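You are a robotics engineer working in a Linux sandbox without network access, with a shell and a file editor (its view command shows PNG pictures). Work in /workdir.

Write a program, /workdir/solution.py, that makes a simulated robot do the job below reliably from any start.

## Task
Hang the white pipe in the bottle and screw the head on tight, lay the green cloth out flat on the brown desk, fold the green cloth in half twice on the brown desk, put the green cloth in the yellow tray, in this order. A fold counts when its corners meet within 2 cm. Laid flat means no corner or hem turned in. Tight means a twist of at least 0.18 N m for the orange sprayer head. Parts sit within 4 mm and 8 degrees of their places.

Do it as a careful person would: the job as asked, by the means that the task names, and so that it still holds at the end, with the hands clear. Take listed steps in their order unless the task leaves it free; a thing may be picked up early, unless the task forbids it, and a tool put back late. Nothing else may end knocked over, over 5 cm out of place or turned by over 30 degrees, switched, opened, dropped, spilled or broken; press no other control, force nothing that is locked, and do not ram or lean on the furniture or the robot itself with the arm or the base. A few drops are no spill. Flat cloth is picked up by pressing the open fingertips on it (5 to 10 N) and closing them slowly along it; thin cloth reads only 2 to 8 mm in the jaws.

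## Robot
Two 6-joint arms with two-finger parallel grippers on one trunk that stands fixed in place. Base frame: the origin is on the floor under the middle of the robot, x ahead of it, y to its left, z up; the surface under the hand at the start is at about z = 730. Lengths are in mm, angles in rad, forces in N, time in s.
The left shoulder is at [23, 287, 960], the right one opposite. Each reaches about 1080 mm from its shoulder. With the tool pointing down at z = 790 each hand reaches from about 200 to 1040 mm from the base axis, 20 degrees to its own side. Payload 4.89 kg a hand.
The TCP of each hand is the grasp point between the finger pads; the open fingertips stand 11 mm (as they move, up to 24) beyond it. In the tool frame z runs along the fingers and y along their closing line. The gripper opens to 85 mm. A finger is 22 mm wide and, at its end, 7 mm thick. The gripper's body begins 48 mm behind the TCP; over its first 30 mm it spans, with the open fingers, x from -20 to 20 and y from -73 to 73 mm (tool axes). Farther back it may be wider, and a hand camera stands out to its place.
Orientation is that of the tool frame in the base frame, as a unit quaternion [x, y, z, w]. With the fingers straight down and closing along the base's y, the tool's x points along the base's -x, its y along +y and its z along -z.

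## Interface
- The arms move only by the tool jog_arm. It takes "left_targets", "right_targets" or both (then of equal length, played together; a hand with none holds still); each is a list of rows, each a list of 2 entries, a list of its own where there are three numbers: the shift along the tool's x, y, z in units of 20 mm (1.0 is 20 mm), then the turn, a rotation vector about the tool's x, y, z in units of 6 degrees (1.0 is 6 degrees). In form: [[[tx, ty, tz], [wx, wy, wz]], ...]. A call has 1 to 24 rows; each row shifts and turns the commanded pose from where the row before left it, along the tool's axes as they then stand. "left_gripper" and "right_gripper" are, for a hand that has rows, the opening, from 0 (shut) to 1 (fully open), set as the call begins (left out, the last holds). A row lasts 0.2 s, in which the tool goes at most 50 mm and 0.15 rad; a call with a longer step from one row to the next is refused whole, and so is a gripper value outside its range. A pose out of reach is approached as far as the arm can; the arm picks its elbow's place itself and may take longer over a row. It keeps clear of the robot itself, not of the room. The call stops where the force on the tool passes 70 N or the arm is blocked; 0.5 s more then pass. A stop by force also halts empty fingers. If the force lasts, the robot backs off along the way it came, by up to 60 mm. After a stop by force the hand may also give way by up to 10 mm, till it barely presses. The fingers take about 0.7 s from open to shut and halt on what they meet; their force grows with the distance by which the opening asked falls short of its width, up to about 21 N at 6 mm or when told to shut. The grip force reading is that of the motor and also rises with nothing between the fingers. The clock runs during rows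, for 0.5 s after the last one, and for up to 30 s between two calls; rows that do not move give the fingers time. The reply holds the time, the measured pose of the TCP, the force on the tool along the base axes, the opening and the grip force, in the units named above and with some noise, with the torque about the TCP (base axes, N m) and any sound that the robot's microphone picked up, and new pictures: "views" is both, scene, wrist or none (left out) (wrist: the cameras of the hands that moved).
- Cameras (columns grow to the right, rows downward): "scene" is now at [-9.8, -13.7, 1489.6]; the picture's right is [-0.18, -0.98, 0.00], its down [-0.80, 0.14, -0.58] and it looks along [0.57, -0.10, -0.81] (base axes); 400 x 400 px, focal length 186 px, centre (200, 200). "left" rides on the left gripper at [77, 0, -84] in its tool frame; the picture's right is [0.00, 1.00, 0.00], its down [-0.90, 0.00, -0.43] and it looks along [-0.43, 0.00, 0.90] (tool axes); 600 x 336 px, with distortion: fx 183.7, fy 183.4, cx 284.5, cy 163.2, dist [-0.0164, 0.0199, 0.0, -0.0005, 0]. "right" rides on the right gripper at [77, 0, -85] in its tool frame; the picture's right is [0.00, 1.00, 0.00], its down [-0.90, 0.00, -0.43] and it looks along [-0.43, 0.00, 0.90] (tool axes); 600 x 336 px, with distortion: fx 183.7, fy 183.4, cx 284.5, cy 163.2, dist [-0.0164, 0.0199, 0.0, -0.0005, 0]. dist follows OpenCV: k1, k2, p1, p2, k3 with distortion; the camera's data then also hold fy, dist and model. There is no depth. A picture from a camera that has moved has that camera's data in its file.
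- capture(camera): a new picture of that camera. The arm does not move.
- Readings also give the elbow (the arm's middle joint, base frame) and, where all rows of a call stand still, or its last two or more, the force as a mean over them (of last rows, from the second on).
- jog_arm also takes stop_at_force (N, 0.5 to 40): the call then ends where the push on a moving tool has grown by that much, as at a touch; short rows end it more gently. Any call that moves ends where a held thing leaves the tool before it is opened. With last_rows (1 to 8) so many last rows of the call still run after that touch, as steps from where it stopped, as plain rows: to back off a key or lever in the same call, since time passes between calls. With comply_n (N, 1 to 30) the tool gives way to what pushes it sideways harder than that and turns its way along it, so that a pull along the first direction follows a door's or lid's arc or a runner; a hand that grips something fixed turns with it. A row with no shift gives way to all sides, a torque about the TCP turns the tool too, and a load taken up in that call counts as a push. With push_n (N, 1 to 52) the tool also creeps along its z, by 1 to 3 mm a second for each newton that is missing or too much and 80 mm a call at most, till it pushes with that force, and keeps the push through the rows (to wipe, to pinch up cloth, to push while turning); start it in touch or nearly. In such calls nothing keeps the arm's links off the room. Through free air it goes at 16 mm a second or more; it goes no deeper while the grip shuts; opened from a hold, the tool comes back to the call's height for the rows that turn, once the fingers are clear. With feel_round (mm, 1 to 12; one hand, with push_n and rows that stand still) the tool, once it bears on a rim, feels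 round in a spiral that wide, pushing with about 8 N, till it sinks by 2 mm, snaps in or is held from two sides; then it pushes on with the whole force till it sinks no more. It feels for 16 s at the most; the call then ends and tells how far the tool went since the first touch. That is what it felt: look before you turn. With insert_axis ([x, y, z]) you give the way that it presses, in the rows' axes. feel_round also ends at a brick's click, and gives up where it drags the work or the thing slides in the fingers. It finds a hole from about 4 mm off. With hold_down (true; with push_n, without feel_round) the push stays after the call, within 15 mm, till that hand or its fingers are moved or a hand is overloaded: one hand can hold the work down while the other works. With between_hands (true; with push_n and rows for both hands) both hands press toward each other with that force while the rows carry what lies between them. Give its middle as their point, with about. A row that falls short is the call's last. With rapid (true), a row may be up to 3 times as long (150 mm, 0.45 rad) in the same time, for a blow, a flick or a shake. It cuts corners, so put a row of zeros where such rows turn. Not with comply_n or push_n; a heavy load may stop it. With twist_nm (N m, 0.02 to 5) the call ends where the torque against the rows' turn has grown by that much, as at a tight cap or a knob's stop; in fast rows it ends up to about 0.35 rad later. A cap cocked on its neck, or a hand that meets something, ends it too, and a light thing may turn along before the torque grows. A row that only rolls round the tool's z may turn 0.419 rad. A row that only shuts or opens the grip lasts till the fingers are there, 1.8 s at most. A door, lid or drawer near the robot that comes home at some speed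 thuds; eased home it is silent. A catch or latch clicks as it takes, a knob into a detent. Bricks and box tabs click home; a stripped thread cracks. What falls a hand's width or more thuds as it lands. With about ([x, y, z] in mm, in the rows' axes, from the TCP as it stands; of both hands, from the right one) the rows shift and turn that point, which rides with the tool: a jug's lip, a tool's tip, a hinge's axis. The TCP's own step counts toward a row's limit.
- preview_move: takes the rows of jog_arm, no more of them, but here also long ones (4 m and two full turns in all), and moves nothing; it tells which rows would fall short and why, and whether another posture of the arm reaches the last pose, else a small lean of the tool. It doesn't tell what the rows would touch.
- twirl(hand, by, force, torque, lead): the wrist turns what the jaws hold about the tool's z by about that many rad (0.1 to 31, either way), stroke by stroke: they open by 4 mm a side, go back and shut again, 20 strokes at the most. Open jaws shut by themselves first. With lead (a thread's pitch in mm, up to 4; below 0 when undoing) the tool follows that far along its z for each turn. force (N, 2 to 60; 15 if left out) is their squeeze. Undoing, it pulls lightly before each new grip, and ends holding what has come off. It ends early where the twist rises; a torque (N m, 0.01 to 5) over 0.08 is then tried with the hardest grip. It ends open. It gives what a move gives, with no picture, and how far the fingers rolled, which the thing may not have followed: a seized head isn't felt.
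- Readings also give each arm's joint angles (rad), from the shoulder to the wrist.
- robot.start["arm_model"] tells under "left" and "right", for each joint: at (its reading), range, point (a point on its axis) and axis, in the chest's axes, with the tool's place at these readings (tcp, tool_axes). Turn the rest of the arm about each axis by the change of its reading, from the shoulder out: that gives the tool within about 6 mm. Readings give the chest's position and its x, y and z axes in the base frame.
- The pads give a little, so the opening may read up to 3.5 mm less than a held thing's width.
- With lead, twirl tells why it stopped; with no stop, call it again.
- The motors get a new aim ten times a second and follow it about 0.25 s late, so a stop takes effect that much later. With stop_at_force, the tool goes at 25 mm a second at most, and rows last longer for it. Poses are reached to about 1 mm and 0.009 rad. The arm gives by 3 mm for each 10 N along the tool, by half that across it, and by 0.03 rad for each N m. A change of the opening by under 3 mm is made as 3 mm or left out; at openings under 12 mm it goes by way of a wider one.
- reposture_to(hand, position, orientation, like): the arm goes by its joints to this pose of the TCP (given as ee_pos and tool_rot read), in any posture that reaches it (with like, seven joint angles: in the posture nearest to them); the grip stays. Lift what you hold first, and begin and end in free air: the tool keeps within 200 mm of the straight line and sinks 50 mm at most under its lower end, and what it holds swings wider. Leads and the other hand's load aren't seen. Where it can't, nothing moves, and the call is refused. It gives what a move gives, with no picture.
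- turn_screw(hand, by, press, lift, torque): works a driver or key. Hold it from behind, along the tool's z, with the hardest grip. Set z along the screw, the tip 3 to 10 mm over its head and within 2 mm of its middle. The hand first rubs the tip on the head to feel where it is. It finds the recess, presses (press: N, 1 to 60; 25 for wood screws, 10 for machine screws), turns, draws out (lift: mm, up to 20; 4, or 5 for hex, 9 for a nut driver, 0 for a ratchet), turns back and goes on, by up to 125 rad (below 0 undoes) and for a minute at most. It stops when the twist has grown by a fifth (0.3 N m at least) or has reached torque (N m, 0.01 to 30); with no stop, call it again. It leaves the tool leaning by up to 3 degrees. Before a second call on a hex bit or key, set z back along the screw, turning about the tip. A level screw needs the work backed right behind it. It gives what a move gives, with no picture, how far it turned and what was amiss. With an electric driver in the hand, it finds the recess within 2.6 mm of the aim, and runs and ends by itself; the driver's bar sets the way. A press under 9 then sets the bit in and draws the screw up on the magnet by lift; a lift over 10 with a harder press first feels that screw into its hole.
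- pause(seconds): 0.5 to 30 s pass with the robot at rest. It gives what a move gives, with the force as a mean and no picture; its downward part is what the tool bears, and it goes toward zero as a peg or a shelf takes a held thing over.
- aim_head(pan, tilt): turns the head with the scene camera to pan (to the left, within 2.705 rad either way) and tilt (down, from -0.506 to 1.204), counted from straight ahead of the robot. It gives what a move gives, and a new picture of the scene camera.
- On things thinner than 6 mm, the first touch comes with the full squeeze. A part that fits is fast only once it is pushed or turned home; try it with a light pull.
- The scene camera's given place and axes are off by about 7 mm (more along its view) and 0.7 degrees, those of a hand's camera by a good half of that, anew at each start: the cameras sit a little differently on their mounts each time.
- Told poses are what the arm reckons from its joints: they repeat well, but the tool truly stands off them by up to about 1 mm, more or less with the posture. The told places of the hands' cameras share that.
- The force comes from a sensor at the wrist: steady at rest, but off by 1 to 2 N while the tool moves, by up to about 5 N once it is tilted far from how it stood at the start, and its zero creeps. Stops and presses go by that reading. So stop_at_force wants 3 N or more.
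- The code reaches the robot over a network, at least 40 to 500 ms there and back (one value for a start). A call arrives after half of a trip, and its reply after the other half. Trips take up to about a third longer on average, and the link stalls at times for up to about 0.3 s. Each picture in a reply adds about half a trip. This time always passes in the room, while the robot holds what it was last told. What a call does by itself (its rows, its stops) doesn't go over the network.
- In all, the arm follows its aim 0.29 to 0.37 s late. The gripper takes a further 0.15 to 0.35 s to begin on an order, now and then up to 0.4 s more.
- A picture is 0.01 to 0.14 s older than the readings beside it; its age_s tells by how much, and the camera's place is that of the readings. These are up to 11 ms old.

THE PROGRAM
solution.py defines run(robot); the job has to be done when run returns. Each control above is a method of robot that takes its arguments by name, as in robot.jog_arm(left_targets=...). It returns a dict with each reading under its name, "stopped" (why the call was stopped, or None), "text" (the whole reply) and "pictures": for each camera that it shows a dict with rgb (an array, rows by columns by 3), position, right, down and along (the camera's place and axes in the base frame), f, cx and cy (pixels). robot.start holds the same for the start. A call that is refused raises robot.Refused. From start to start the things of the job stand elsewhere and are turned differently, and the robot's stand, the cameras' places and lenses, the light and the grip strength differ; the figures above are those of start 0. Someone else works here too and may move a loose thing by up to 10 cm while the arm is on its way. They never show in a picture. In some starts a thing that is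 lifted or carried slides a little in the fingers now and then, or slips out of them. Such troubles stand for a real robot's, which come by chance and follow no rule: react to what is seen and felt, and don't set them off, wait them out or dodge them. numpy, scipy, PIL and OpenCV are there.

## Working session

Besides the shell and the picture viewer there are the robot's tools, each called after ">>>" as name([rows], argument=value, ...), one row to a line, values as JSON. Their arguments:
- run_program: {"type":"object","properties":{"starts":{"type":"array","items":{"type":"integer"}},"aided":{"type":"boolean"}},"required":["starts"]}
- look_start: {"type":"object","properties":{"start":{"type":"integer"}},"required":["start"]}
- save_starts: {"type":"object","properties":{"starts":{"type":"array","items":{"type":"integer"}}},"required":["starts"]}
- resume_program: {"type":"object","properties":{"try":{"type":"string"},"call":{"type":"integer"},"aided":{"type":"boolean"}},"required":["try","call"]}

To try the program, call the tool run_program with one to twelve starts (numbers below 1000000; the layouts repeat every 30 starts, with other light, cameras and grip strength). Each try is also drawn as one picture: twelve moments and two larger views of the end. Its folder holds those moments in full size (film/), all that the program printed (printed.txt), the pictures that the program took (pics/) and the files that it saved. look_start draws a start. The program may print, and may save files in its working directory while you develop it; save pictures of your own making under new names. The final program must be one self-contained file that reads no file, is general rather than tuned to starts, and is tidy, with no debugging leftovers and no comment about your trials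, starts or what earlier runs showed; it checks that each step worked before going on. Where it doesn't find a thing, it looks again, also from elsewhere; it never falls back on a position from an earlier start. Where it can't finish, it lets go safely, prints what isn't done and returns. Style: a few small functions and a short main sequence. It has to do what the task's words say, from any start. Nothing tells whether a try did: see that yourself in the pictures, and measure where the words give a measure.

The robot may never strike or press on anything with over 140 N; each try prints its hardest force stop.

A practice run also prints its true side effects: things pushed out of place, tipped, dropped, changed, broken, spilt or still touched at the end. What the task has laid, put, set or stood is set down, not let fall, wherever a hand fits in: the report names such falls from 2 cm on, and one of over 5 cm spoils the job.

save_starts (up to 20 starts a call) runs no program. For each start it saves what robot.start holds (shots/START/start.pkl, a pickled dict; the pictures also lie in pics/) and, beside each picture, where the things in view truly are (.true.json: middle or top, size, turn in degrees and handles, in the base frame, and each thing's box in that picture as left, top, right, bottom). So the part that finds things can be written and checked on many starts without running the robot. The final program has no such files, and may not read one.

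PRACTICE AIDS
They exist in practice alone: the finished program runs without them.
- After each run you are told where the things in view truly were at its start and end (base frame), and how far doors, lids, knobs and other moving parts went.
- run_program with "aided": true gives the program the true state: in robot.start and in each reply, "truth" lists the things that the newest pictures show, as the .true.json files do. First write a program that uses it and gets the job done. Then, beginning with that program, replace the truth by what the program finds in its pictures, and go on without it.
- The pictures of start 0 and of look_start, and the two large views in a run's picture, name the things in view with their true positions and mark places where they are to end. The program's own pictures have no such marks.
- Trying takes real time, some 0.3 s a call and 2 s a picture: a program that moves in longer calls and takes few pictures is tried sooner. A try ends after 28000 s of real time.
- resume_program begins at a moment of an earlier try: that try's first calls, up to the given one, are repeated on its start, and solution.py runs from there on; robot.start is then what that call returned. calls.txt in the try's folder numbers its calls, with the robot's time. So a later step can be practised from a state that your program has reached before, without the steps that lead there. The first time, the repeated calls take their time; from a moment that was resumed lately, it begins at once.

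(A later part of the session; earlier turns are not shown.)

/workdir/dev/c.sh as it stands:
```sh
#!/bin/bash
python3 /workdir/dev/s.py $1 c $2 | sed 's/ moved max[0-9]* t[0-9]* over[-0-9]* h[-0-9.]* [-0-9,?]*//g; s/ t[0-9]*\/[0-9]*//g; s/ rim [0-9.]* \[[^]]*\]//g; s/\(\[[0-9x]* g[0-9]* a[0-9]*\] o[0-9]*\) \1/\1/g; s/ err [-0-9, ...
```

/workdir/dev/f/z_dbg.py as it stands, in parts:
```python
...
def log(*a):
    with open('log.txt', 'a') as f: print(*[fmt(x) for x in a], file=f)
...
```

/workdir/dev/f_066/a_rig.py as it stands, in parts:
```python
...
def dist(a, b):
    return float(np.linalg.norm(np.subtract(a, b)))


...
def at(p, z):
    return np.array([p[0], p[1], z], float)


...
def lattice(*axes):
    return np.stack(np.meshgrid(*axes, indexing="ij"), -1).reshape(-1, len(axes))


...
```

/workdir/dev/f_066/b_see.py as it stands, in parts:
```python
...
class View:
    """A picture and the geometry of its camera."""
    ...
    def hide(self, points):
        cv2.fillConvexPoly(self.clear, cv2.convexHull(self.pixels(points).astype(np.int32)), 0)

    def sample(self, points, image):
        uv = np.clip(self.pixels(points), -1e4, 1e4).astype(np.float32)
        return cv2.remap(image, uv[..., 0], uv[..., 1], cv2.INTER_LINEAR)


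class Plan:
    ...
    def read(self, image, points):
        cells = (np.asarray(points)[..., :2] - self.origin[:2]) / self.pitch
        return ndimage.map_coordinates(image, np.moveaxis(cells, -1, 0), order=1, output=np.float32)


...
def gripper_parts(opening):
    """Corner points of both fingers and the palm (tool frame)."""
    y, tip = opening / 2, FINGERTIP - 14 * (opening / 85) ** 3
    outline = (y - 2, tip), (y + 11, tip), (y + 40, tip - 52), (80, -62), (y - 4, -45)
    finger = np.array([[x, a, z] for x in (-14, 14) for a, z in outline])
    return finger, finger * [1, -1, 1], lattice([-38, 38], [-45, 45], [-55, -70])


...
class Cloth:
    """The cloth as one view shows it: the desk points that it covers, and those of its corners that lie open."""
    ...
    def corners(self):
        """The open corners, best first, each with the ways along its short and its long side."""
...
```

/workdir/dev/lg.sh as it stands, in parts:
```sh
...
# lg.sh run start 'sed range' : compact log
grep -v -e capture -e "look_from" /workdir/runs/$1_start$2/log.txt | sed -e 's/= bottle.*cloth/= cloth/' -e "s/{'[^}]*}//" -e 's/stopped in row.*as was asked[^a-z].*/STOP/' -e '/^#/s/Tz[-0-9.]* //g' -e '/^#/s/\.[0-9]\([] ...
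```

```bash
cd /workdir/dev; python3 s.py 067 b 432,438,422 | cut -c1-1500; echo; python3 s.py 067 c | sed 's/ moved max[0-9]* [^o]*over/ over/g; s/ rim [0-9.]* \[[^]]*\]//g; s/ t[0-9]*\/[0-9]*//g;  s/\(\[[0-9x]* g[0-9]* a[0-9]*\] o[0-9]*\) \1/\1/g; s/ hk[01]\/[0-9]*//g; s/ sides[ 0-9]*true[ 0-9]*z/ z/g; s/ arc max[^F]*F2/ F2/; s/ err [-0-9,?]* [-0-9,?]* s [^>]*>/ >/; s/ air max[^d]*down/ down/'
```

```text
422: t97/2 b72/2 b98/2 rim 14 [68.0, -37.0] t94/2 b100/1 b100/2 p100/2 p91/5 missed 0#37 p60/3 p43/51 p100/2 p93/7 b100/1 pd29/-3.4 pd28/0.7 seat 13.03 True b100/2 b100/2 h86/2 h100/2 b100/3 touch 63.60 felt 54 True T 0.17 T 0.26 T 0.36 top 46.20 t78/2 t316
432: t94/1 b92/1 rim 13.90 [-46.0, 97.0] t91/1 b99/2 b98/1 p68/2 p35/2 p42/90 p100/2 p96/3 missed 31.30#43 p100/2 p96/3 b100/0 pd28/2.1 pd27/-1.6 pd28/-0.7 seat 24.99 True b99/2 b78/2 h78/2 h39/1 h55/3 h32/1 h100/2 h48/85 b83/2 touch 68.80 b85/2 b78/2 h83/1 h36/2 h55/2 h34/2 h99/2 h26/2 b83/2 touch 67.20 b88/2 b81/2 h80/1 h37/1 h55/2 h39/1 h100/1 h28/1 b87/2 touch 66.50 b89/2 b84/2 h78/1 h50/1 h54/1 h40/1 h96/2 h34/1 b92/2 touch 67.50 b99/2 b85/2 h76/2 h51/1 h53/1 h46/1 h100/1 h30/1 b91/2 touch 66.70 b97/2 b86/2 h76/2 h59/1 b96/2 touch 67.20 TROUBLE the head would not go onto the neck#322 t91/2 rim 13.90 [40.0, -90.0] t91/2 END max194 t78 t612
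438: t54/4 b88/5 rim 13.90 [-181.0, -106.0] t43/8 t55/6 b100/2 b100/3 p100/2 p96/4 b100/2 pd28/1.6 pd26/-0.2 seat 14.69 True b100/3 b100/3 h83/1 h100/1 b100/3 touch 50.80 T 0.21 T 0.26 T 0.32 top 46.50 t44/4 t51/6 t263

400: 126 edge -3 drag shake p2.9 open79 2,-2 p2.4 hem p4.4 S304 B1 p2.4 S281 [263x310 g11 a89] o95 [276x312 g11 a93] o100 fits 85 73 87 77 z 1 4 1 1 pr24 1/1 0/1 pr9 0/1 0/1 pr24 -2/1 -2/1 pr9 -3/1 -4/1 fits 84 81 87 79 z 1 1 1 1 t548 |#222 p2.9,2.4 S282 F0 2/9 F1 3/9 [140x314 g10] over14 18/-4 15/-4 > 20/-1 16/-2 w2.4 bite13 F2 max13 4/3/8 -7/1/8 4/0/1 -2/-4/1 t18 pr24 max13 0/-6/5 -2/7/4 0/-4/1 0/3/1 t15 pr9 max12 0/-5/5 -2/6/4 0/-5/1 0/3/1 t15 P max12 4/3/5 -6/-3/4 4/3/1 -1/-3/1 t15 [143x128 g11] 84:0/-9 81:132/-4 K3/-6 over-291 h3.09 -3,7 run18 over19 h1.11 -1,-8 run10 over25 h1.11 1,-7 over25 h1.11 0,-7 s 33/-1 32/1 33/-6 35/-6 > 31/19 32/17 32/14 35/15 w4.0 clamp max15 1/-4/39 -4/7/37 1/-6/36 1/3/38 t39 slant0 down max18 -2/9/53 -1/-4/52 0/2/60 2/-6/60 t60 T0 max11 0/6/5 0/-4/5 -1/2/10 1/-4/9 t28 bite31/41 pr24 max12 0/7/5 0/-4/5 -1/2/10 1/-5/9 t28 pr9 max11 0/6/5 0/-4/5 -1/2/10 1/-4/9 t28 T max11 0/6/5 0/-4/5 -1/2/10 1/-4/9 t28 [138x130 g13] END max12 t28 t834
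401: 129 edge 0 drag clean67 -14,0 p2.3 B1 p12.0 S324 B1 p2.9 S324 B0 p2.9 S205 [305x273 g21 a89] o95 [314x273 g13 a92] o98 fits 59 81 80 84 z 26 1 10 2 pr24 -5/11 1/9 pr9 -9/6 0/8 pr24 0/1 4/2 pr9 0/1 2/2 fits 79 81 79 83 z 6 1 8 2 t530 |#229 p2.9,2.3 S282 F0 9/10 F1 9/9 [138x312 g14] over14 20/2 15/10 > 20/4 15/9 w2.3 bite12 F2 max6 2/0/3 0/1/1 -3/0/6 0/-2/3 t14 pr24 max5 1/-1/3 0/-1/1 -2/1/5 1/1/3 t14 pr9 max5 0/-2/3 -1/-1/1 -1/1/5 2/1/3 t14 P max5 2/1/3 0/2/1 -2/0/5 0/-3/3 t14 [138x128 g7] 89:0/-9 82:130/-7 K4/-9 over-293 h3.10 -2,6 run19 over27 h1.06 7,-1 over26 h1.06 5,-2 s 29/-5 27/-9 28/2 31/-4 > 29/15 27/12 28/17 31/16 w4.4 clamp max5 0/-2/36 0/-1/35 -2/1/38 1/2/38 t38 slant0 down max6 0/2/57 0/1/58 0/-1/53 1/-1/57 t58 T0 max8 0/2/8 -2/1/12 1/-2/5 1/-1/7 t20 bite32/37 pr24 max8 0/2/8 -2/1/12 0/-2/5 1/-1/7 t20 pr9 max8 0/2/8 -2/1/12 0/-2/5 2/-1/7 t20 T max8 0/2/8 -2/1/12 0/-2/5 2/-1/7 t20 [136x128 g13] END max8 t20 t774
402: 210 edge -1 drag clean85 -1,0 p3.1 hem p2.3 S291 B0 p2.3 REACH#254 S212 [305x231 g34 a68] o72 p2.3 p2.7 S280 [271x309 g13 a93] o97 [274x310 g12 a94] o97 fits 85 78 74 73 z 1 1 20 8 pr24 0/1 3/20 pr9 0/1 -8/8 pr24 1/1 7/6 pr9 -1/1 5/6 fits 86 82 82 79 z 1 1 8 6 t785 |#314 p2.7,2.3 S282 F0 4/12 F1 4/12 [140x310 g14] over16 21/-8 18/-8 > 24/1 22/-1 w2.3 bite14 F2 max11 3/0/11 -3/1/11 0/1/1 0/-2/1 t16 pr24 max11 1/-3/10 -1/3/11 0/-1/1 0/2/1 t15 pr9 max10 2/-3/9 -1/3/10 -1/-1/1 0/1/1 t15 P max10 4/1/9 -3/-1/10 0/2/1 0/-2/1 t15 [140x128 g7] 86:-2/-7 79:127/-6 K0/-5 over-295 h3.12 -3,4 run19 over25 h1.08 5,-1 over24 h1.07 5,-3 s 29/8 27/10 25/-3 28/-2 > 26/19 25/18 25/12 28/13 w4.4 clamp max8 1/-4/37 -2/3/37 0/-1/34 1/2/36 t37 slant0 down max9 0/3/53 -1/-4/49 0/2/55 1/-1/56 t56 T0 max12 1/3/7 0/-3/5 -2/0/16 0/0/12 t40 bite31/39 pr24 max10 0/3/7 0/-3/5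 -1/0/15 0/0/12 t36 pr9 max10 0/3/7 0/-3/5 -1/0/15 0/0/12 t31 T max10 0/3/7 0/-3/5 -1/0/15 0/0/12 t31 [130x139 g11] END max10 t28 t1064
422: 149 edge -1 drag shake p3.2 open80 1,1 p2.4 hem p2.8 S326 B0 p7.6 S224 [307x271 g18 a89] o96 [312x273 g16 a92] o99 fits 85 71 72 70 z 1 1 3 1 pr24 1/1 0/1 pr9 0/1 0/1 pr24 14/1 2/1 pr9 11/1 2/1 fits 85 71 82 81 z 1 1 1 1 t541 |#244 p2.4,2.4 S282 F0 10/26 F1 12/26 [139x309 g9] over16 18/1 -2/3 > 18/3 -2/3 w2.4 bite14 F2 max28 9/0/2 0/-9/1 8/1/6 -17/8/7 t26 pr24 max30 6/-6/2 6/6/1 6/-7/7 -19/8/7 t23 pr9 max32 6/-7/2 7/5/1 6/-7/7 -20/9/7 t23 P max32 10/0/2 1/-9/1 9/0/7 -20/7/7 t23 [144x142 g15] 81:133/-8 69:3/-12 K-4/-5 over-300 h3.14 -2,-3 run24 over15 h1.17 0,4 run14 over17 h1.15 0,3 run12 over17 h1.18 -4,2 run12 over17 h1.19 -4,0 run12 AGAIN the folded cloth would not slide#315 recentre open79 ? p3.6 hem hem hem hem [124x140 g30 a16] o22 recentre open81 ? p3.2 hem hem hem hem [132x159 g40 a17] o19 AGAIN time#431 TROUBLE time#431 END max64 t63 t1021
430: 137 edge 2 drag shake p2.5 open85 4,3 p2.5 hem p2.5 S335 hem p2.5 S317 B1 p2.8 S272 [272x311 g19 a91] o98 [276x312 g12 a93] o100 fits 84 73 86 76 z 3 1 3 15 pr24 -2/3 0/3 pr9 -3/3 0/2 pr24 0/1 6/8 pr9 -1/1 2/8 fits 85 82 87 84 z 3 1 2 8 t555 |#253 p2.8,2.8 S282 F0 5/7 F1 3/7 [140x308 g16] over16 20/-8 18/-9 > 23/2 21/0 w2.5 bite18 F2 max12 3/3/9 -7/0/5 2/0/1 1/-4/5 t16 pr24 max11 0/-5/5 -2/6/4 0/-2/1 2/1/3 t16 pr9 max11 0/-5/5 -3/6/4 0/-2/1 3/1/3 t16 P max11 3/4/5 -6/-2/4 2/1/1 1/-2/3 t16 [139x128 g8] 85:1/-8 82:131/-5 K4/-3 over-285 h3.09 -1,9 run14 over27 h1.07 6,-2 over27 h1.07 6,-1 s 29/-2 29/-2 26/-15 33/-6 > 28/18 28/18 27/14 32/18 w3.9 clamp max10 0/-4/39 -3/5/38 0/-1/36 3/0/38 t39 slant0 down max14 0/8/55 0/-2/52 0/-1/58 2/-4/61 t61 T0 max19 4/2/14 4/-6/10 -7/4/20 0/0/14 t23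 bite34/41 pr24 max18 4/2/13 4/-6/9 -7/4/19 -1/0/13 t23 pr9 max16 3/2/11 3/-5/9 -6/3/18 -1/0/12 t23 T max16 3/2/11 3/-5/9 -6/3/18 -1/0/12 t23 [139x130 g10] END max17 t23 t787
431: 126 edge -2 drag clean66 -14,-1 p2.5 hem p2.5 S312 B1 p2.5 S263 [272x313 g23 a90] o97 [275x310 g16 a91] o98 fits 61 85 74 86 z 6 10 1 6 pr24 2/4 0/1 pr9 0/4 0/1 pr24 0/6 0/5 pr9 0/6 0/5 fits 74 87 77 87 z 4 6 1 5 t397 |#210 p2.8,2.8 S282 F0 4/6 F1 4/20 [140x313 g11] over16 11/-12 20/6 > 19/-5 20/4 w2.5 bite13 F2 max17 1/-3/2 0/0/1 -4/0/18 2/2/4 t18 pr24 max13 2/1/2 0/-1/1 -3/2/14 0/-2/4 t16 pr9 max13 2/1/2 0/0/1 -3/2/14 0/-3/4 t16 P max13 0/-2/2 0/0/1 -4/0/14 2/1/4 t16 [140x127 g8] 86:0/-7 83:129/-7 K1/-4 over-294 h3.10 0,4 run23 over23 h1.09 6,-3 over22 h1.08 6,-4 s 29/-5 26/-6 26/10 27/-1 > 29/14 26/12 23/23 27/15 w4.0 clamp max6 2/1/37 0/0/35 -3/1/37 1/-2/37 t37 slant0 down max6 0/-1/54 0/0/54 0/-1/48 0/1/52 t54 T0 max10 0/0/12 -3/0/15 0/-1/5 2/2/9 t33 bite28/33 pr24 max9 0/0/12 -3/0/14 0/-1/5 2/1/9 t27 pr9 max9 0/0/12 -2/0/14 0/-1/5 1/2/9 t21 T max9 0/0/12 -2/0/14 0/-1/5 1/2/9 t21 [138x128 g7] END max9 t20 t610
432: 
433: 127 edge -1 drag clean88 -2,0 p2.3 hem p2.8 S362 B1 p3.7 S212 [255x286 g41 a71] o75 p2.3 p3.7 S228 [268x298 g43 a82] o85 p2.8 p2.1 S242 [282x272 g13 a83] o89 p2.8 p10.8 S242 [312x274 g14 a93] o99 [312x274 g9 a94] o100 fits 74 86 77 86 z 1 1 3 1 pr24 -2/1 0/3 pr9 -4/1 -1/3 pr24 0/1 6/1 pr9 -2/1 6/1 fits 79 85 76 85 z 1 1 3 1 t568 |#269 p2.8,2.8 S282 F0 3/13 F1 3/13 [138x308 g12] over10 16/-7 14/-7 > 18/0 16/-1 w2.3 bite13 F2 max16 3/-1/5 -8/-2/8 3/6/1 0/-3/1 t18 pr24 max14 3/-1/5 -4/6/6 -2/-7/1 2/2/1 t16 pr9 max14 3/-1/3 -3/6/5 -2/-7/1 2/2/1 t16 P max14 3/-1/3 -7/-2/5 3/6/1 0/-3/1 t16 [136x134 g13] 85:0/-9 84:130/-9 K-6/0 over-302 h-3.12 3,-1 run30 over25 h1.12 -4,-4 over24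 h1.11 -4,-5 s 34/1 29/4 26/-4 33/-4 > 32/17 28/15 26/12 33/13 w3.9 clamp max15 3/0/37 -4/6/36 -1/-8/34 2/2/36 t39 slant0 down max19 0/-2/54 -1/-8/49 0/9/55 1/1/57 t57 T0 max21 4/-1/6 2/-8/5 -6/8/16 0/1/12 t21 bite31/38 pr24 max20 4/-1/6 1/-8/5 -6/8/15 0/1/12 t21 pr9 max21 4/-1/6 2/-8/5 -5/7/16 0/1/12 t21 T max21 4/-1/6 2/-8/5 -5/7/16 0/1/12 t21 [128x142 g8] END max21 t20 t792
434: 125 edge 0 drag shake p2.8 clean79 -2,3 p2.1 hem p2.8 S333 B0 p2.4 REACH#182 S210 [307x266 g32 a82] o89 [315x268 g17 a91] o98 p2.4 p2.8 S242 [265x272 g14 a77] o83 p2.8 p2.4 S242 [274x273 g27 a75] o81 p2.4 p2.8 S242 [289x279 g27 a84] o91 [314x274 g16 a93] o100 fits 85 80 73 69 z 9 8 1 1 pr24 1/9 -4/1 pr9 0/9 -5/1 pr24 2/5 24/1 pr9 0/5 23/1 fits 84 80 78 76 z 9 5 1 1 t653 |#284 p2.4,2.4 S282 F0 16/27 F1 24/27 [140x312 g14] over18 17/-13 16/11 > 25/-2 13/12 w2.4 bite16 F2 max26 3/-3/17 4/-5/5 6/-4/1 -13/13/4 t17 pr24 max27 4/1/16 7/0/4 7/-1/1 -19/0/3 t16 pr9 max27 4/0/16 7/1/5 7/-2/1 -19/0/3 t16 P max27 2/-3/16 4/-6/5 6/-3/1 -13/14/3 t16 [138x127 g7] 86:-1/-9 84:128/-9 K1/-11 over-291 h3.11 -7,0 run15 over23 h1.07 3,2 over23 h1.06 3,3 s 25/16 28/3 27/-3 2/3 > 24/22 27/15 27/13 2/6 w3.8 clamp max27 3/0/37 7/0/37 7/-2/36 -18/0/27 t37 slant0 down max23 2/-1/48 3/-1/52 2/2/52 -9/0/32 t52 T0 max29 8/-5/5 7/-1/15 1/3/15 -18/2/10 t20 bite30/28 pr24 max29 9/-4/5 8/0/14 2/4/15 -19/1/10 t19 pr9 max29 8/-4/5 8/-1/13 2/3/14 -20/1/10 t19 T max29 8/-4/5 8/-1/13 2/3/14 -20/1/10 t19 [139x131 g11] END max29 t19 t892
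436: 175 edge 1 drag clean83 0,2 p2.4 hem p2.4 S318 B0 p2.4 S226 [310x274 g13 a92] o98 [312x274 g12 a93] o99 fits 75 75 81 86 z 1 1 12 3 pr24 2/1 3/10 pr9 0/1 2/9 pr24 0/1 3/3 pr9 -1/1 1/3 fits 80 77 83 86 z 1 1 9 3 t571 |#257 p2.4,2.8 S282 F0 8/9 F1 8/10 [140x310 g10] over16 24/1 19/0 > 23/4 19/1 w2.4 bite14 F2 max8 0/-1/7 -2/-1/1 -1/2/9 3/0/7 t13 pr24 max7 0/0/6 -1/2/1 -1/0/8 2/-2/6 t13 pr9 max8 0/1/6 0/2/1 -2/0/9 2/-3/6 t12 P max8 0/-1/6 -2/-1/1 -1/1/9 3/0/6 t12 [140x128 g8] 88:-2/-1 82:129/-6 K1/-3 over-293 h3.14 0,4 run18 over27 h1.07 4,-2 over28 h1.07 4,-2 s 32/-1 27/-13 29/3 33/0 > 30/18 29/14 27/20 31/19 w4.4 clamp max5 1/0/38 0/1/36 -3/0/39 2/-1/39 t39 slant0 down max7 0/0/59 -1/0/59 -1/-1/53 1/1/59 t59 T0 max9 0/1/8 -3/0/12 0/-2/5 3/1/6 t19 bite34/38 pr24 max8 0/1/8 -3/0/11 1/-3/5 3/2/6 t19 pr9 max8 0/1/8 -3/0/11 0/-2/5 3/1/6 t19 T max8 0/1/8 -3/0/11 0/-2/5 3/1/6 t19 [129x135 g9] END max8 t19 t826
438: 133 edge 1 drag HIT#145 AGAIN an arm ran into something#145 drag shake p11.9 clean74 -2,3 p2.3 hem p2.3 S323 B1 SLIP#195 p2.3 S283 [274x314 g14 a92] o98 [276x312 g14 a93] o100 fits 73 85 78 79 z 4 11 1 7 pr24 2/2 1/1 pr9 1/2 1/1 pr24 3/10 3/5 pr9 1/10 2/4 fits 80 86 82 81 z 2 10 1 4 t496 |#240 p2.3,2.6 S282 F0 2/5 F1 4/18 [138x316 g18] over22 11/-14 21/1 > 20/-6 22/3 w2.3 bite16 F2 max23 -7/3/21 0/3/8 3/-5/2 3/0/1 t21 pr24 max21 -6/1/20 -1/-1/10 5/1/2 1/-1/1 t20 pr9 max20 -6/2/19 -1/-2/10 5/1/2 2/-1/1 t19 P max20 -6/2/19 0/2/10 2/-5/2 2/0/1 t19 [138x128 g6] 86:-1/-7 81:129/-9 K1/-7 over-292 h3.14 -5,6 run15 over-27 h1.62 0,4 run0 over25 h1.31 7,2 over26 h1.30 8,3 s 22/18 25/9 26/-12 20/-13 > 17/29 21/23 29/16 23/13 w4.3 clamp max19 -12/3/34 3/0/39 6/0/39 2/-2/36 t39 slant0 down max22 -7/0/39 2/2/54 3/1/59 0/-3/56 t59 T0 max10 3/-1/5 0/3/6 0/0/9 -4/-2/12 t29 bite32/35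 pr24 max12 3/-1/5 0/2/6 0/0/10 -4/-2/14 t28 pr9 max11 3/-1/5 0/2/6 0/0/9 -4/-2/13 t26 T max11 3/-1/5 0/2/6 0/0/9 -4/-2/13 t26 [130x137 g13] END max10 t26 t748
448: 140 edge -1 drag shake p9.2 clean79 2,3 p2.3 hem p3.6 S302 B1 p2.3 S263 [261x297 g54 a78] o83 p3.1 p2.7 S280 [266x307 g35 a84] o89 [274x308 g16 a92] o98 fits 62 85 81 83 z 12 1 1 1 pr24 0/15 2/1 REACH#240 MEET#240 pr9 -6/12 1/1 pr24 -2/1 -2/1 pr9 -5/1 -3/1 fits 82 85 83 83 z 12 1 1 1 t514 |#256 p2.7,2.3 S282 F0 5/13 F1 5/21 [138x312 g10] over18 21/-7 17/14 > 23/1 17/13 w2.7 bite16 F2 max11 -2/-1/11 -1/3/6 2/-3/3 2/1/1 t15 pr24 max7 0/2/7 -1/0/4 2/0/3 0/-2/1 t15 pr9 max7 0/2/6 -1/0/4 2/0/3 0/-2/1 t15 P max7 -2/-1/6 -1/1/4 1/-1/3 1/2/1 t15 [138x128 g6] 85:-5/-7 83:125/-7 K-2/-6 over-295 h3.14 -1,4 run17 over25 h1.07 8,-1 over26 h1.08 8,-1 s 28/3 26/-2 30/-6 26/-6 > 27/16 26/16 29/15 26/12 w4.0 clamp max4 -1/1/37 0/0/37 2/0/37 0/-1/35 t37 slant-0.30 down max8 0/-4/52 0/0/54 1/1/58 0/2/57 t58 T0 max11 2/-4/14 1/0/18 0/1/19 -3/3/19 t26 bite32/36 pr24 max17 1/-4/6 0/0/19 0/1/21 -1/3/21 t25 pr9 max16 0/-5/5 0/0/16 0/1/18 -1/3/19 t25 T max16 0/-5/5 0/0/16 0/1/18 -1/3/19 t25 [131x141 g13] END max16 t25 t734
```

```bash
cd /workdir/dev; cat > t_tip3.py <<'EOF'
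import sys,glob,re,pickle,numpy as np,cv2
sys.path.insert(0,'/workdir/dev'); import final_066 as S
from multiprocessing import Pool
def load(r,n):
    d=pickle.load(open(r+'/c%03d.pkl'%int(n),'rb')); h=d['cam']
    p=np.array(d['now'][h+'_ee_pos']); R=S.Rot.from_quat(d['now'][h+'_tool_rot']).as_matrix()
    v=S.View(d['pic'],R@d['shift'])
    for part in S.gripper_parts(d['now'][h+'_width']): v.hide(p+part@R.T)
    return d,v,p
def one(a):
    r,n=a; out=[]
    try:
        d,v,p=load(r,n); K=np.array(d['truth']['green cloth']['own_corners']); cl=S.Cloth(v,p)
    except Exception as e: return out
    near=K[np.argsort(np.linalg.norm(K-p,axis=1))[:2]]
    for k in near:
        c=next((c for c in cl.corners() if S.dist(c.place,S.at(k,730))<45),None)
        if c is None: continue
        g=S.lattice(np.arange(-14,50,0.5),np.arange(-14,50,0.5)).reshape(128,128,2)
        P=S.at(c.place,732)+g[...,:1]*c.sides[0]+g[...,1:]*c.sides[1]
        out.append(dict(r=r.split('/')[-1].replace('_start','/'),n=n,fit=c.fit,off=((k-c.place)@c.sides[0],(k-c.place)@c.sides[1],k[2]-730),rgb=v.sample(P,v.rgb),green=cl.plan.read(cl.green,P),mask=cl.plan.read(cl.mask.astype(np.float32),P)))
    return out
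if __name__=='__main__':
    jobs=[(r,n) for r in sorted(glob.glob('/workdir/runs/05[6-9]_start*')+glob.glob('/workdir/runs/06[0-57]_start*')) for n in re.findall(r'#(\d+) capture \w+ inspect_corners',open(r+'/log.txt').read())]
    with Pool(8) as p: D=sum(p.map(one,jobs),[])
    pickle.dump(D,open('/workdir/tmp/tips.pkl','wb')); print(len(jobs),len(D))
EOF
nproc; time python3 t_tip3.py; cat > /tmp/v.py <<'EOF'
import pickle,numpy as np,cv2
from PIL import Image
D=pickle.load(open('/workdir/tmp/tips.pkl','rb'))
for d in D: d['in']=(d['off'][0]+d['off'][1])/2**.5
D.sort(key=lambda d:-d['in']); sel=D[:44]+D[44::len(D)//22][:22]; T=[]
for d in sel:
    im=np.ascontiguousarray(np.clip(d['rgb']*(150/d['rgb'].mean()),0,255).astype(np.uint8)); cv2.circle(im,(28,28),2,(255,0,0),-1)
    cv2.putText(im,'%s f%d'%(d['r'][1:],d['fit']*100),(1,10),0,0.38,(0,0,0),1); cv2.putText(im,'in%d z%d'%(d['in'],d['off'][2]),(1,22),0,0.4,(0,0,200),1); T.append(np.pad(im,((2,2),(2,2),(0,0))))
while len(T)%11: T.append(0*T[0])
Image.fromarray(np.vstack([np.hstack(T[i:i+11]) for i in range(0,len(T),11)])).save('/workdir/tmp/m.png')
EOF
python3 /tmp/v.py
```

```text
2
236 472
real	2m32.879s
user	4m38.165s
sys	0m10.983s
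```

View /workdir/tmp/m.png

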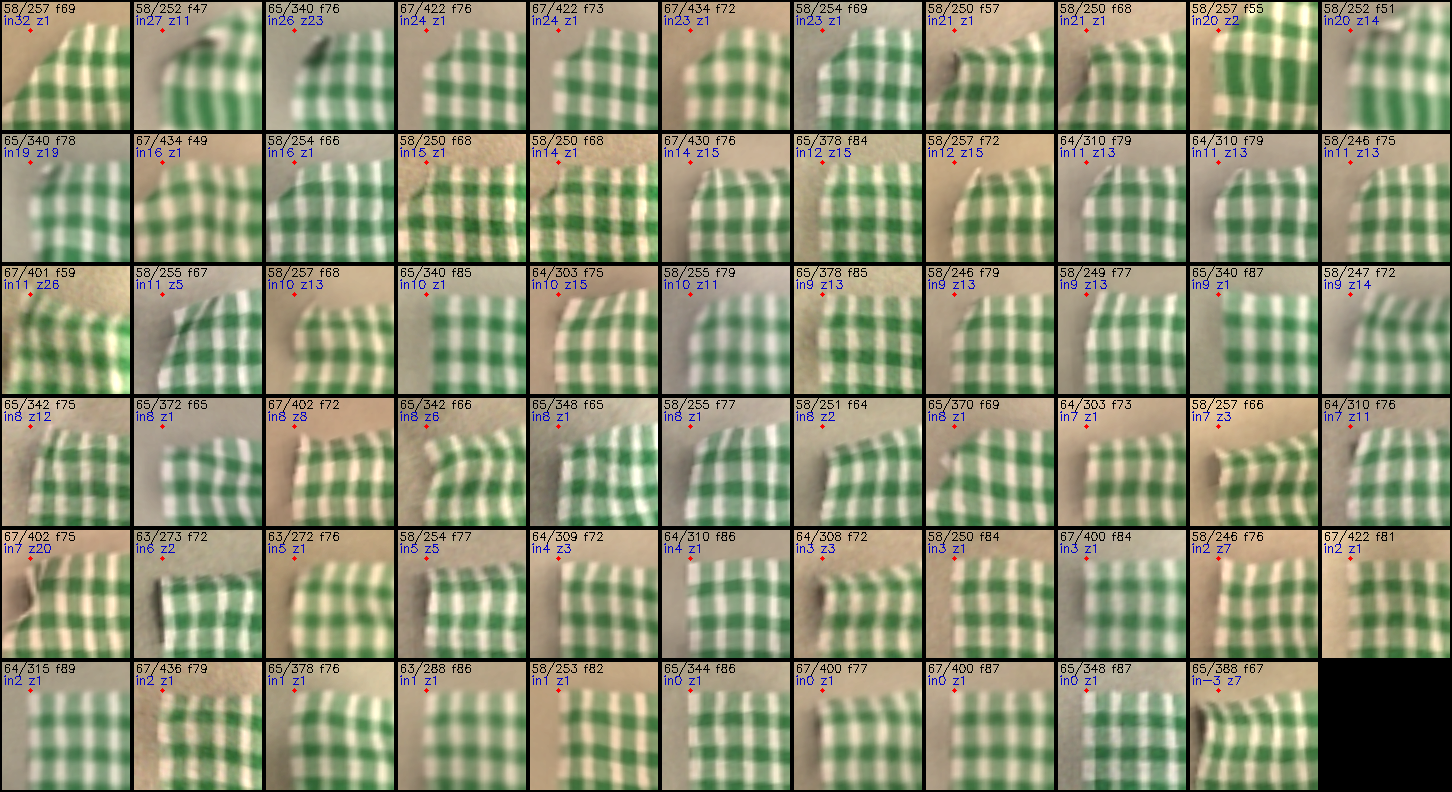

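```bash
cd /workdir/dev; cat > /tmp/v.py <<'EOF'
import pickle,numpy as np
D=pickle.load(open('/workdir/tmp/tips.pkl','rb'))
for d in D: d['in']=(d['off'][0]+d['off'][1])/2**.5
D.sort(key=lambda d:-d['in'])
I=lambda a,b:slice(int((a+14)*2),int((b+14)*2))
for name,f in {
 'sq':lambda d:d['green'][I(2,8),I(5,11)].mean(),
 'sq2':lambda d:d['green'][I(1,7),I(4,10)].mean(),
 'rel':lambda d:d['green'][I(2,8),I(5,11)].mean()/d['green'][I(18,24),I(18,24)].mean(),
 'big':lambda d:d['green'][I(0,10),I(0,12)].mean(),
 'big2':lambda d:d['green'][I(0,14),I(0,14)].mean(),
 'mask':lambda d:d['mask'][I(0,14),I(0,14)].mean()}.items():
    v=np.array([f(d) for d in D]); i=np.array([d['in'] for d in D])
    print(name,'bad(>=14):',(v[i>=14]*100).astype(int).tolist()); print('   8..14:',sorted((v[(i<14)&(i>=8)]*100).astype(int).tolist())); print('   good lowest:',sorted((v[i<8]*100).astype(int).tolist())[:24],'median',int(np.median(v[i<8])*100))
f=lambda d:d['green'][I(2,8),I(5,11)].mean()
print([(d['r'],d['n'],int(d['in']),int(d['off'][2]),int(f(d)*100)) for d in sorted(D,key=f)[:40]])
EOF
python3 /tmp/v.py
```

```text
sq bad(>=14): [0, -4, -2, -2, -1, 0, 0, 1, 0, 31, 11, 1, 32, 28, 30, 32, 2]
   8..14: [-4, -3, -3, -2, -2, -2, -2, 0, 0, 0, 0, 1, 1, 3, 4, 4, 5, 8, 13, 13, 16, 19, 28, 31]
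   good lowest: [-4, -3, -2, -1, -1, -1, 0, 0, 0, 0, 0, 0, 0, 0, 0, 0, 0, 0, 1, 1, 1, 1, 2, 2] median 21
sq2 bad(>=14): [0, -4, -1, -2, -2, 0, -1, 0, -1, 29, 3, -2, 29, 21, 24, 26, 0]
   8..14: [-5, -4, -4, -3, -2, -2, -2, -2, -2, -2, -1, -1, 0, 0, 0, 0, 3, 4, 5, 8, 12, 14, 27, 29]
   good lowest: [-5, -4, -4, -3, -2, -2, -2, -2, -2, -2, -1, -1, -1, -1, -1, -1, -1, 0, 0, 0, 0, 0, 0, 0] median 14
rel bad(>=14): [-1, -8, -7, -11, -6, 2, 0, 6, 2, 27, 22, 5, 178, 124, 103, 85, 8]
   8..14: [-13, -12, -10, -9, -9, -9, -6, -2, 0, 0, 2, 3, 5, 11, 13, 14, 18, 37, 41, 41, 44, 59, 79, 100]
   good lowest: [-19, -9, -7, -7, -5, -5, -3, -2, -2, -2, -1, -1, -1, 0, 0, 0, 0, 1, 3, 4, 4, 4, 7, 8] median 64
big bad(>=14): [0, -2, -1, -1, -1, 1, 0, 2, 3, 21, 8, 1, 21, 16, 20, 21, 1]
   8..14: [-2, -2, -2, -2, -1, -1, 0, 0, 0, 0, 0, 0, 1, 1, 3, 4, 5, 5, 9, 10, 12, 19, 20, 22]
   good lowest: [-3, -2, -1, 0, 0, 0, 0, 0, 0, 0, 0, 0, 0, 0, 0, 0, 1, 1, 1, 1, 1, 1, 1, 1] median 10
big2 bad(>=14): [4, 5, 4, 3, 6, 6, 8, 10, 13, 28, 20, 11, 30, 27, 31, 31, 6]
   8..14: [0, 2, 3, 3, 4, 5, 7, 8, 8, 8, 8, 8, 10, 10, 11, 12, 13, 17, 17, 20, 22, 24, 29, 30]
   good lowest: [0, 2, 3, 4, 5, 5, 5, 6, 6, 6, 6, 6, 6, 7, 7, 7, 7, 7, 7, 7, 7, 8, 8, 8] median 18
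mask bad(>=14): [7, 10, 7, 7, 13, 11, 14, 18, 23, 69, 27, 18, 59, 53, 54, 59, 9]
   8..14: [2, 6, 6, 7, 7, 10, 12, 13, 14, 15, 16, 16, 16, 17, 19, 20, 20, 22, 23, 32, 39, 43, 48, 52]
   good lowest: [1, 5, 6, 8, 8, 8, 9, 9, 9, 10, 10, 10, 10, 10, 11, 12, 12, 12, 12, 13, 13, 13, 13, 13] median 31
[('064/302', '284', 6, 1, -4), ('064/303', '236', 10, 15, -4), ('058/252', '379', 27, 11, -4), ('058/257', '555', 10, 13, -3), ('058/255', '634', 7, 4, -3), ('058/255', '688', 11, 5, -3), ('067/422', '220', 24, 1, -2), ('065/372', '109', 8, 1, -2), ('058/247', '199', 9, 14, -2), ('058/257', '209', 12, 15, -2), ('058/257', '556', 7, 3, -2), ('058/246', '219', 11, 13, -2), ('065/340', '171', 26, 23, -2), ('058/250', '738', 4, 3, -1), ('067/422', '243', 24, 1, -1), ('064/308', '201', 7, 16, -1), ('063/298', '148', -3, 11, -1), ('065/358', '140', 0, 1, 0), ('065/370', '103', 3, 1, 0), ('065/358', '160', 4, 1, 0), ('067/438', '216', 6, 4, 0), ('058/246', '232', 9, 13, 0), ('063/278', '84', 4, 13, 0), ('063/282', '243', 6, 1, 0), ('058/257', '556', 32, 1, 0), ('058/256', '201', 5, 2, 0), ('064/310', '336', 11, 13, 0), ('064/310', '323', 11, 13, 0), ('058/254', '234', 23, 1, 0), ('064/309', '180', 6, 1, 0), ('065/332', '110', 5, 1, 0), ('064/303', '237', 7, 1, 0), ('064/308', '202', 3, 3, 0), ('063/273', '165', 6, 2, 0), ('058/251', '219', 8, 2, 0), ('067/434', '284', 23, 1, 0), ('058/250', '370', 21, 1, 0), ('064/318', '343', 2, 1, 1), ('067/402', '291', 8, 8, 1), ('065/342', '108', 8, 12, 1)]
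```

```bash
cd /workdir/runs; sed -n '/#2[0-9] /,/#11[0-9] /p' 067_start432/log.txt | cut -c1-260 | sed -n '14,150p' | grep -v "cloth \[\[" | cut -c1-210 | awk 'NR<=200' | grep -v "fly<sightings" | head -130
```

```text
#30 capture right sightings<pick<hang_pipe
! p35/2
#33 capture right sightings<pick<hang_pipe
! p42/90
#36 capture right sightings<pick<hang_pipe
! p100/2
#37 t69 fly<pick<hang_pipe {'right_gripper': 0.71} r [640.5, -356.5, 875.9] F[-1, 0, 0] Tz0.02 w60.0 g0
#38 t70 fly<pick<hang_pipe {'right_gripper': 0.71} r [640.6, -356.6, 839.3] F[-1, 0, 0] Tz0.00 w60.0 g0
#39 t72 fly<pick<hang_pipe  r [639.5, -356.5, 840.5] F[-2, 0, 0] Tz-0.01 w60.0 g0
#40 capture right pick<hang_pipe<perform
! p96/3
#41 t74 settle<pick<hang_pipe {'right_gripper': 0.36} r [632.1, -354.8, 800.4] F[-1, 0, 0] Tz0.00 w31.3 g0
#42 t75 settle<pick<hang_pipe  r [631.9, -354.7, 801.3] F[-2, -1, 0] Tz0.00 w31.3 g0
#43 t77 pick<hang_pipe<perform {'stop_at_force': 4} r [625.0, -352.9, 768.9] F[-1, 0, 0] Tz0.01 w31.3 g0 stopped in row 9 (right hand): the force on the tool changed by as much as was asked; the commanded pose 
      = bottle [514, -191, 809] y81 t0 pipe [545, -338, 741] y81 t86 head [610, -221, 764] y81 t0 tray [556, -278, 756] y81 t0
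! missed 31.30
#44 t78 grip<pick<hang_pipe {'right_gripper': 0.36} r [625.1, -352.9, 769.2] F[-1, 0, 0] Tz0.01 w31.3 g0
#48 capture right sightings<pick<hang_pipe
! p100/2
#49 t93 fly<pick<hang_pipe {'right_gripper': 0.71} r [642.2, -353.3, 876.0] F[-1, 0, 0] Tz-0.01 w60.3 g0
#50 t94 fly<pick<hang_pipe {'right_gripper': 0.71} r [641.6, -353.1, 839.8] F[-1, 0, 0] Tz0.02 w60.3 g0
#51 t95 fly<pick<hang_pipe  r [642.6, -354.3, 839.8] F[-2, 0, 0] Tz0.00 w60.3 g0
#52 capture right pick<hang_pipe<perform
! p96/3
#53 t97 settle<pick<hang_pipe {'right_gripper': 0.36} r [633.4, -352.1, 800.9] F[-1, 0, 0] Tz0.02 w31.3 g0
#54 t98 settle<pick<hang_pipe  r [634.4, -352.2, 800.9] F[-1, 0, 0] Tz0.02 w31.3 g0
#55 t101 pick<hang_pipe<perform {'stop_at_force': 4} r [627.3, -351.9, 765.5] F[-2, 0, 1] Tz0.02 w31.3 g0 stopped in row 9 (right hand): the force on the tool changed by as much as was asked; the commanded pose
      = bottle [515, -192, 809] y82 t0 pipe [547, -339, 741] y82 t86 head [611, -222, 764] y82 t0 tray [558, -279, 756] y82 t0
#56 t103 grip<pick<hang_pipe {'right_gripper': 0.0} r [627.4, -351.8, 766.0] F[-1, 1, 2] Tz0.01 w10.7 g29
      = bottle [515, -195, 809] y81 t0 pipe [547, -327, 742] y73 t87 head [611, -226, 764] y81 t0 tray [557, -283, 756] y81 t0
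#57 t105 pick<hang_pipe<perform  r [625.0, -351.6, 984.7] F[-2, 0, 0] Tz0.00 w10.7 g29
      = pipe [544, -327, 960] y73 t87
#58 t110 fly<look_down<check_neck  r [588.1, -170.2, 983.3] F[-1, 0, 0] Tz0.00 w10.7 g29
      = pipe [664, -151, 943] y-73 t76
#59 t111 fly<look_down<check_neck  r [589.0, -171.6, 983.4] F[-1, 0, 0] Tz0.00 w10.7 g29
      = pipe [665, -152, 942] y-74 t75
#60 capture right look_down<check_neck<hang_pipe
! b100/0
#61 t114 stand_up<hang_pipe<perform  r [514.1, -188.6, 1074.4] F[-1, 0, 0] Tz0.01 w10.7 g29
      = pipe [590, -170, 1034] y-74 t75
#62 t116 settle<stand_up<hang_pipe  r [528.5, -185.1, 1063.3] F[-3, -1, 2] Tz-0.06 w10.7 g29
      = pipe [511, -189, 977] y-68 t1
#63 t118 settle<stand_up<hang_pipe  r [528.4, -185.1, 1063.2] F[-3, -1, 1] Tz-0.05 w10.7 g29
#64 t121 stand_up<hang_pipe<perform {'left_gripper': 1.0} l [514.8, -17.2, 1113.2] F[0, 0, 0] Tz0.00 w85.3 g0
      = pipe [511, -190, 977] y-68 t1
#65 capture left stand_up<hang_pipe<perform
! pd28/2.1
#66 t122 settle<stand_up<hang_pipe  r [528.4, -184.9, 1062.9] F[-4, -1, 2] Tz0.03 w10.7 g29
      = pipe [508, -190, 978] y-68 t1
#67 t123 settle<stand_up<hang_pipe  r [528.3, -186.1, 1061.7] F[-3, -1, 2] Tz0.00 w10.7 g28
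      = pipe [508, -190, 976] y-68 t1
#68 t124 stand_up<hang_pipe<perform {'left_gripper': 1.0} l [514.0, -16.9, 1113.4] F[0, 1, 1] Tz0.01 w85.3 g0
#69 capture left stand_up<hang_pipe<perform
      = pipe [508, -190, 977] y-68 t1
! pd27/-1.6
#70 t125 settle<stand_up<hang_pipe  r [528.3, -185.0, 1063.2] F[-3, -2, 1] Tz-0.08 w10.7 g29
      = pipe [510, -189, 977] y-68 t1
#71 t126 settle<stand_up<hang_pipe  r [528.0, -186.2, 1063.2] F[-3, -1, 1] Tz-0.06 w10.7 g29
      = pipe [510, -191, 977] y-68 t1
#72 t127 stand_up<hang_pipe<perform {'left_gripper': 1.0} l [513.8, -18.0, 1113.2] F[0, 1, 1] Tz0.03 w85.3 g0
      = pipe [510, -190, 977] y-68 t1
#73 capture left stand_up<hang_pipe<perform
! pd28/-0.7
#74 t131 park<stand_up<hang_pipe  l [431.8, 480.1, 1102.6] F[0, 0, 0] Tz-0.01 w85.3 g0
#75 t137 lower_pipe<hang_pipe<perform {'stop_at_force': 3} r [528.0, -186.1, 946.4] F[-3, -1, 1] Tz-0.04 w10.7 g29
      = pipe [510, -190, 861] y-68 t1
#76 t138 lower_pipe<hang_pipe<perform {'stop_at_force': 3} r [528.0, -186.0, 931.6] F[-3, -1, 2] Tz-0.04 w10.7 g29
      = pipe [510, -190, 846] y-68 t1
#77 t141 lower_pipe<hang_pipe<perform {'stop_at_force': 4} r [528.0, -186.2, 916.1] F[-3, -1, 3] Tz0.02 w10.7 g29 stopped in row 11 (right hand): the force on the tool changed by as much as was asked; the comma
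      = pipe [510, -191, 830] y-68 t1
! seat 24.99 True
#78 t143 grip<lower_pipe<hang_pipe {'right_gripper': 0.41} r [528.0, -186.1, 916.2] F[-3, -1, 2] Tz-0.02 w34.8 g0
      = pipe [510, -191, 830] y-68 t0
#79 t144 lower_pipe<hang_pipe<perform  r [528.1, -186.2, 983.8] F[-3, -1, 1] Tz-0.02 w34.8 g0
#80 t149 fly<look_down<find_neck  r [472.2, -254.0, 984.3] F[-1, 0, 0] Tz0.02 w34.8 g0
#81 t150 fly<look_down<find_neck  r [472.3, -253.9, 984.3] F[-1, 0, 0] Tz0.03 w34.8 g0
#82 capture right look_down<find_neck<screw_head
! b99/2
#83 t157 fly<look_down<find_neck  r [559.4, -131.0, 984.5] F[-1, 0, 0] Tz0.01 w34.8 g0
#84 t158 fly<look_down<find_neck  r [559.5, -131.0, 984.6] F[-1, 0, 0] Tz0.00 w34.8 g0
#85 capture right look_down<find_neck<screw_head
! b78/2
#88 capture right sightings<pick<screw_head
! h78/2
#89 t166 fly<pick<screw_head {'right_gripper': 0.71} r [615.7, -211.2, 871.1] F[-1, 0, 1] Tz0.02 w60.0 g0
#90 t167 fly<pick<screw_head  r [615.9, -211.4, 870.8] F[-1, 0, 1] Tz0.03 w60.0 g0
#91 capture right pick<screw_head<perform
! h39/1
#95 capture right sightings<pick<screw_head
! h55/3
#98 capture right sightings<pick<screw_head
! h32/1
#101 capture right sightings<pick<screw_head
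! h100/2
#102 t184 fly<pick<screw_head {'right_gripper': 0.71} r [615.3, -211.3, 870.5] F[-1, 1, 1] Tz0.02 w60.0 g0
#103 t185 fly<pick<screw_head  r [615.3, -211.3, 870.9] F[-1, 0, 1] Tz0.01 w60.0 g0
#104 capture right pick<screw_head<perform
! h48/85
#105 t188 settle<pick<screw_head {'right_gripper': 0.45} r [614.4, -212.2, 830.8] F[-1, 0, 1] Tz0.03 w38.0 g0
#106 t189 settle<pick<screw_head  r [614.5, -212.2, 830.9] F[-1, 1, 1] Tz0.04 w38.0 g0
#107 t191 pick<screw_head<perform {'stop_at_force': 4} r [614.5, -212.2, 791.8] F[-1, 0, 0] Tz0.04 w38.0 g0
#108 t193 grip<pick<screw_head {'right_gripper': 0.0} r [614.7, -212.2, 791.7] F[-1, 0, 2] Tz0.03 w18.0 g28
      = head [612, -227, 764] y81 t0
#109 t195 pick<screw_head<perform  r [614.7, -212.1, 983.7] F[-1, 0, 0] Tz0.02 w18.0 g29
      = head [612, -227, 956] y80 t0
#110 t198 fly<look_down<check_neck  r [440.4, -187.2, 984.3] F[-1, 1, 0] Tz0.01 w18.0 g28
```

```bash
cd /workdir/runs; sed -n '/^#110 /,$p' 067_start432/log.txt | grep -A2 "set_head_on\|put_back" | grep -v "^--" | sed 's/stopped in row.*/STOP/' | cut -c1-200 | grep -v "^#[0-9]* t[0-9]* \(settle\|fly\)" | head -60; grep -h "^! seat" 0[456]*/log.txt | awk '{printf "%d ", $3}' | tr ' ' '\n' | sort -n | uniq -c | awk '{printf "%s:%s ", $2,$1}'; echo;  grep -h "^! touch" 0[456]*/log.txt | awk '{printf "%d ", $3}' | tr ' ' '\n' | sort -n | uniq -c | awk '{printf "%s:%s ", $2,$1}'
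```

```text
      = head [531, -198, 941] y174 t3
      = head [532, -198, 941] y174 t3
#115 t205 set_head_on<screw_head<perform {'stop_at_force': 5} r [517.6, -196.0, 952.8] F[-1, 0, 1] Tz0.03 w18.0 g29 STOP
      = pipe [510, -194, 830] y-68 t2 head [532, -197, 923] y174 t3
! touch 68.80
      = head [613, -227, 800] y81 t3
      = head [613, -226, 800] y80 t3
#119 t214 put_back<screw_head<perform {'stop_at_force': 4} r [614.5, -212.2, 794.5] F[-1, 1, 1] Tz0.04 w18.0 g29 STOP
      = head [612, -226, 764] y81 t3
#120 t216 grip<put_back<screw_head {'right_gripper': 0.45} r [614.5, -212.1, 794.5] F[-1, 1, 1] Tz0.04 w38.0 g0
      = head [612, -224, 764] y81 t0
      = head [532, -197, 943] y174 t2
      = head [532, -198, 944] y174 t2
#158 t280 set_head_on<screw_head<perform {'stop_at_force': 5} r [517.2, -195.4, 951.2] F[-2, 0, 2] Tz0.00 w18.0 g29 STOP
      = pipe [509, -192, 830] y-68 t2 head [532, -197, 923] y174 t2
! touch 67.20
      = head [614, -223, 804] y81 t2
      = head [614, -225, 803] y81 t2
#162 t290 put_back<screw_head<perform {'stop_at_force': 4} r [616.3, -209.9, 792.5] F[-1, 0, 2] Tz0.03 w18.0 g29 STOP
      = head [614, -225, 764] y81 t2
#163 t292 grip<put_back<screw_head {'right_gripper': 0.45} r [616.3, -209.9, 792.5] F[-1, 0, 1] Tz0.02 w38.0 g0
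      = head [614, -224, 764] y80 t0
      = head [532, -198, 945] y174 t0
      = head [532, -197, 945] y174 t1
#201 t356 set_head_on<screw_head<perform {'stop_at_force': 5} r [516.5, -195.0, 950.5] F[-2, 0, 3] Tz0.02 w18.0 g28 STOP
      = pipe [511, -191, 830] y-68 t0 head [531, -197, 924] y174 t0
! touch 66.50
      = head [615, -223, 802] y81 t3
      = head [615, -224, 801] y81 t3
#205 t365 put_back<screw_head<perform {'stop_at_force': 4} r [616.1, -209.3, 793.8] F[-1, -1, 2] Tz0.04 w18.0 g29 STOP
      = head [614, -223, 764] y81 t3
#206 t367 grip<put_back<screw_head {'right_gripper': 0.45} r [616.0, -209.3, 793.8] F[-1, -1, 2] Tz0.05 w38.0 g0
      = head [614, -221, 764] y81 t0
      = head [533, -197, 944] y174 t0
      = head [531, -197, 944] y174 t0
#244 t432 set_head_on<screw_head<perform {'stop_at_force': 5} r [516.3, -195.0, 951.5] F[-2, 0, 2] Tz0.02 w18.0 g29 STOP
      = pipe [511, -192, 830] y-68 t1 head [531, -197, 923] y174 t1
! touch 67.50
      = head [615, -221, 801] y80 t4
      = head [615, -221, 801] y81 t4
#248 t441 put_back<screw_head<perform {'stop_at_force': 4} r [618.0, -206.2, 794.7] F[-2, 0, 2] Tz0.05 w18.0 g28 STOP
      = head [616, -221, 764] y81 t4
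#249 t443 grip<put_back<screw_head {'right_gripper': 0.45} r [618.0, -206.2, 794.7] F[-2, 0, 1] Tz0.05 w38.0 g0
      = head [616, -218, 764] y81 t0
      = head [532, -199, 944] y174 t1
      = head [532, -197, 945] y174 t1
#287 t508 set_head_on<screw_head<perform {'stop_at_force': 5} r [516.4, -195.2, 950.7] F[-2, 0, 2] Tz0.00 w18.0 g29 STOP
      = pipe [511, -192, 830] y-68 t1 head [532, -197, 924] y174 t1
! touch 66.70
      = head [616, -217, 798] y80 t8
      = head [617, -217, 798] y80 t8
#291 t517 put_back<screw_head<perform {'stop_at_force': 4} r [620.2, -203.4, 799.1] F[-2, 0, 1] Tz0.02 w18.0 g29 STOP
      = head [618, -218, 766] y80 t8
#292 t518 grip<put_back<screw_head {'right_gripper': 0.45} r [620.1, -203.4, 799.1] F[-2, 0, 0] Tz0.02 w38.0 g0
      = head [618, -215, 764] y79 t0
      = head [533, -197, 945] y174 t0
      = head [534, -197, 944] y174 t0
#317 t565 set_head_on<screw_head<perform {'stop_at_force': 5} r [517.2, -194.9, 951.2] F[-3, 0, 2] Tz0.02 w18.0 g29 STOP
      = pipe [512, -192, 830] y-68 t0 head [534, -197, 924] y174 t0
! touch 67.20
12:3 13:16 14:21 15:21 16:11 17:7 18:1 19:1 20:1 21:1 22:1 24:3 25:1 28:1 29:1 34:1 35:1 36:1 40:1 43:1 45:1 48:1 53:1 57:1 64:1 74:2 78:1 79:1 83:1 86:1 95:1 152:1 155:1 156:1 157:1 168:1 169:1 173:1 
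0:1 41:1 44:4 45:1 50:23 51:27 52:5 53:2 54:1 55:1 56:7 57:1 58:3 59:4 60:2 61:1 62:2 63:3 64:1 65:2 66:3 67:5 68:1 72:1 
```

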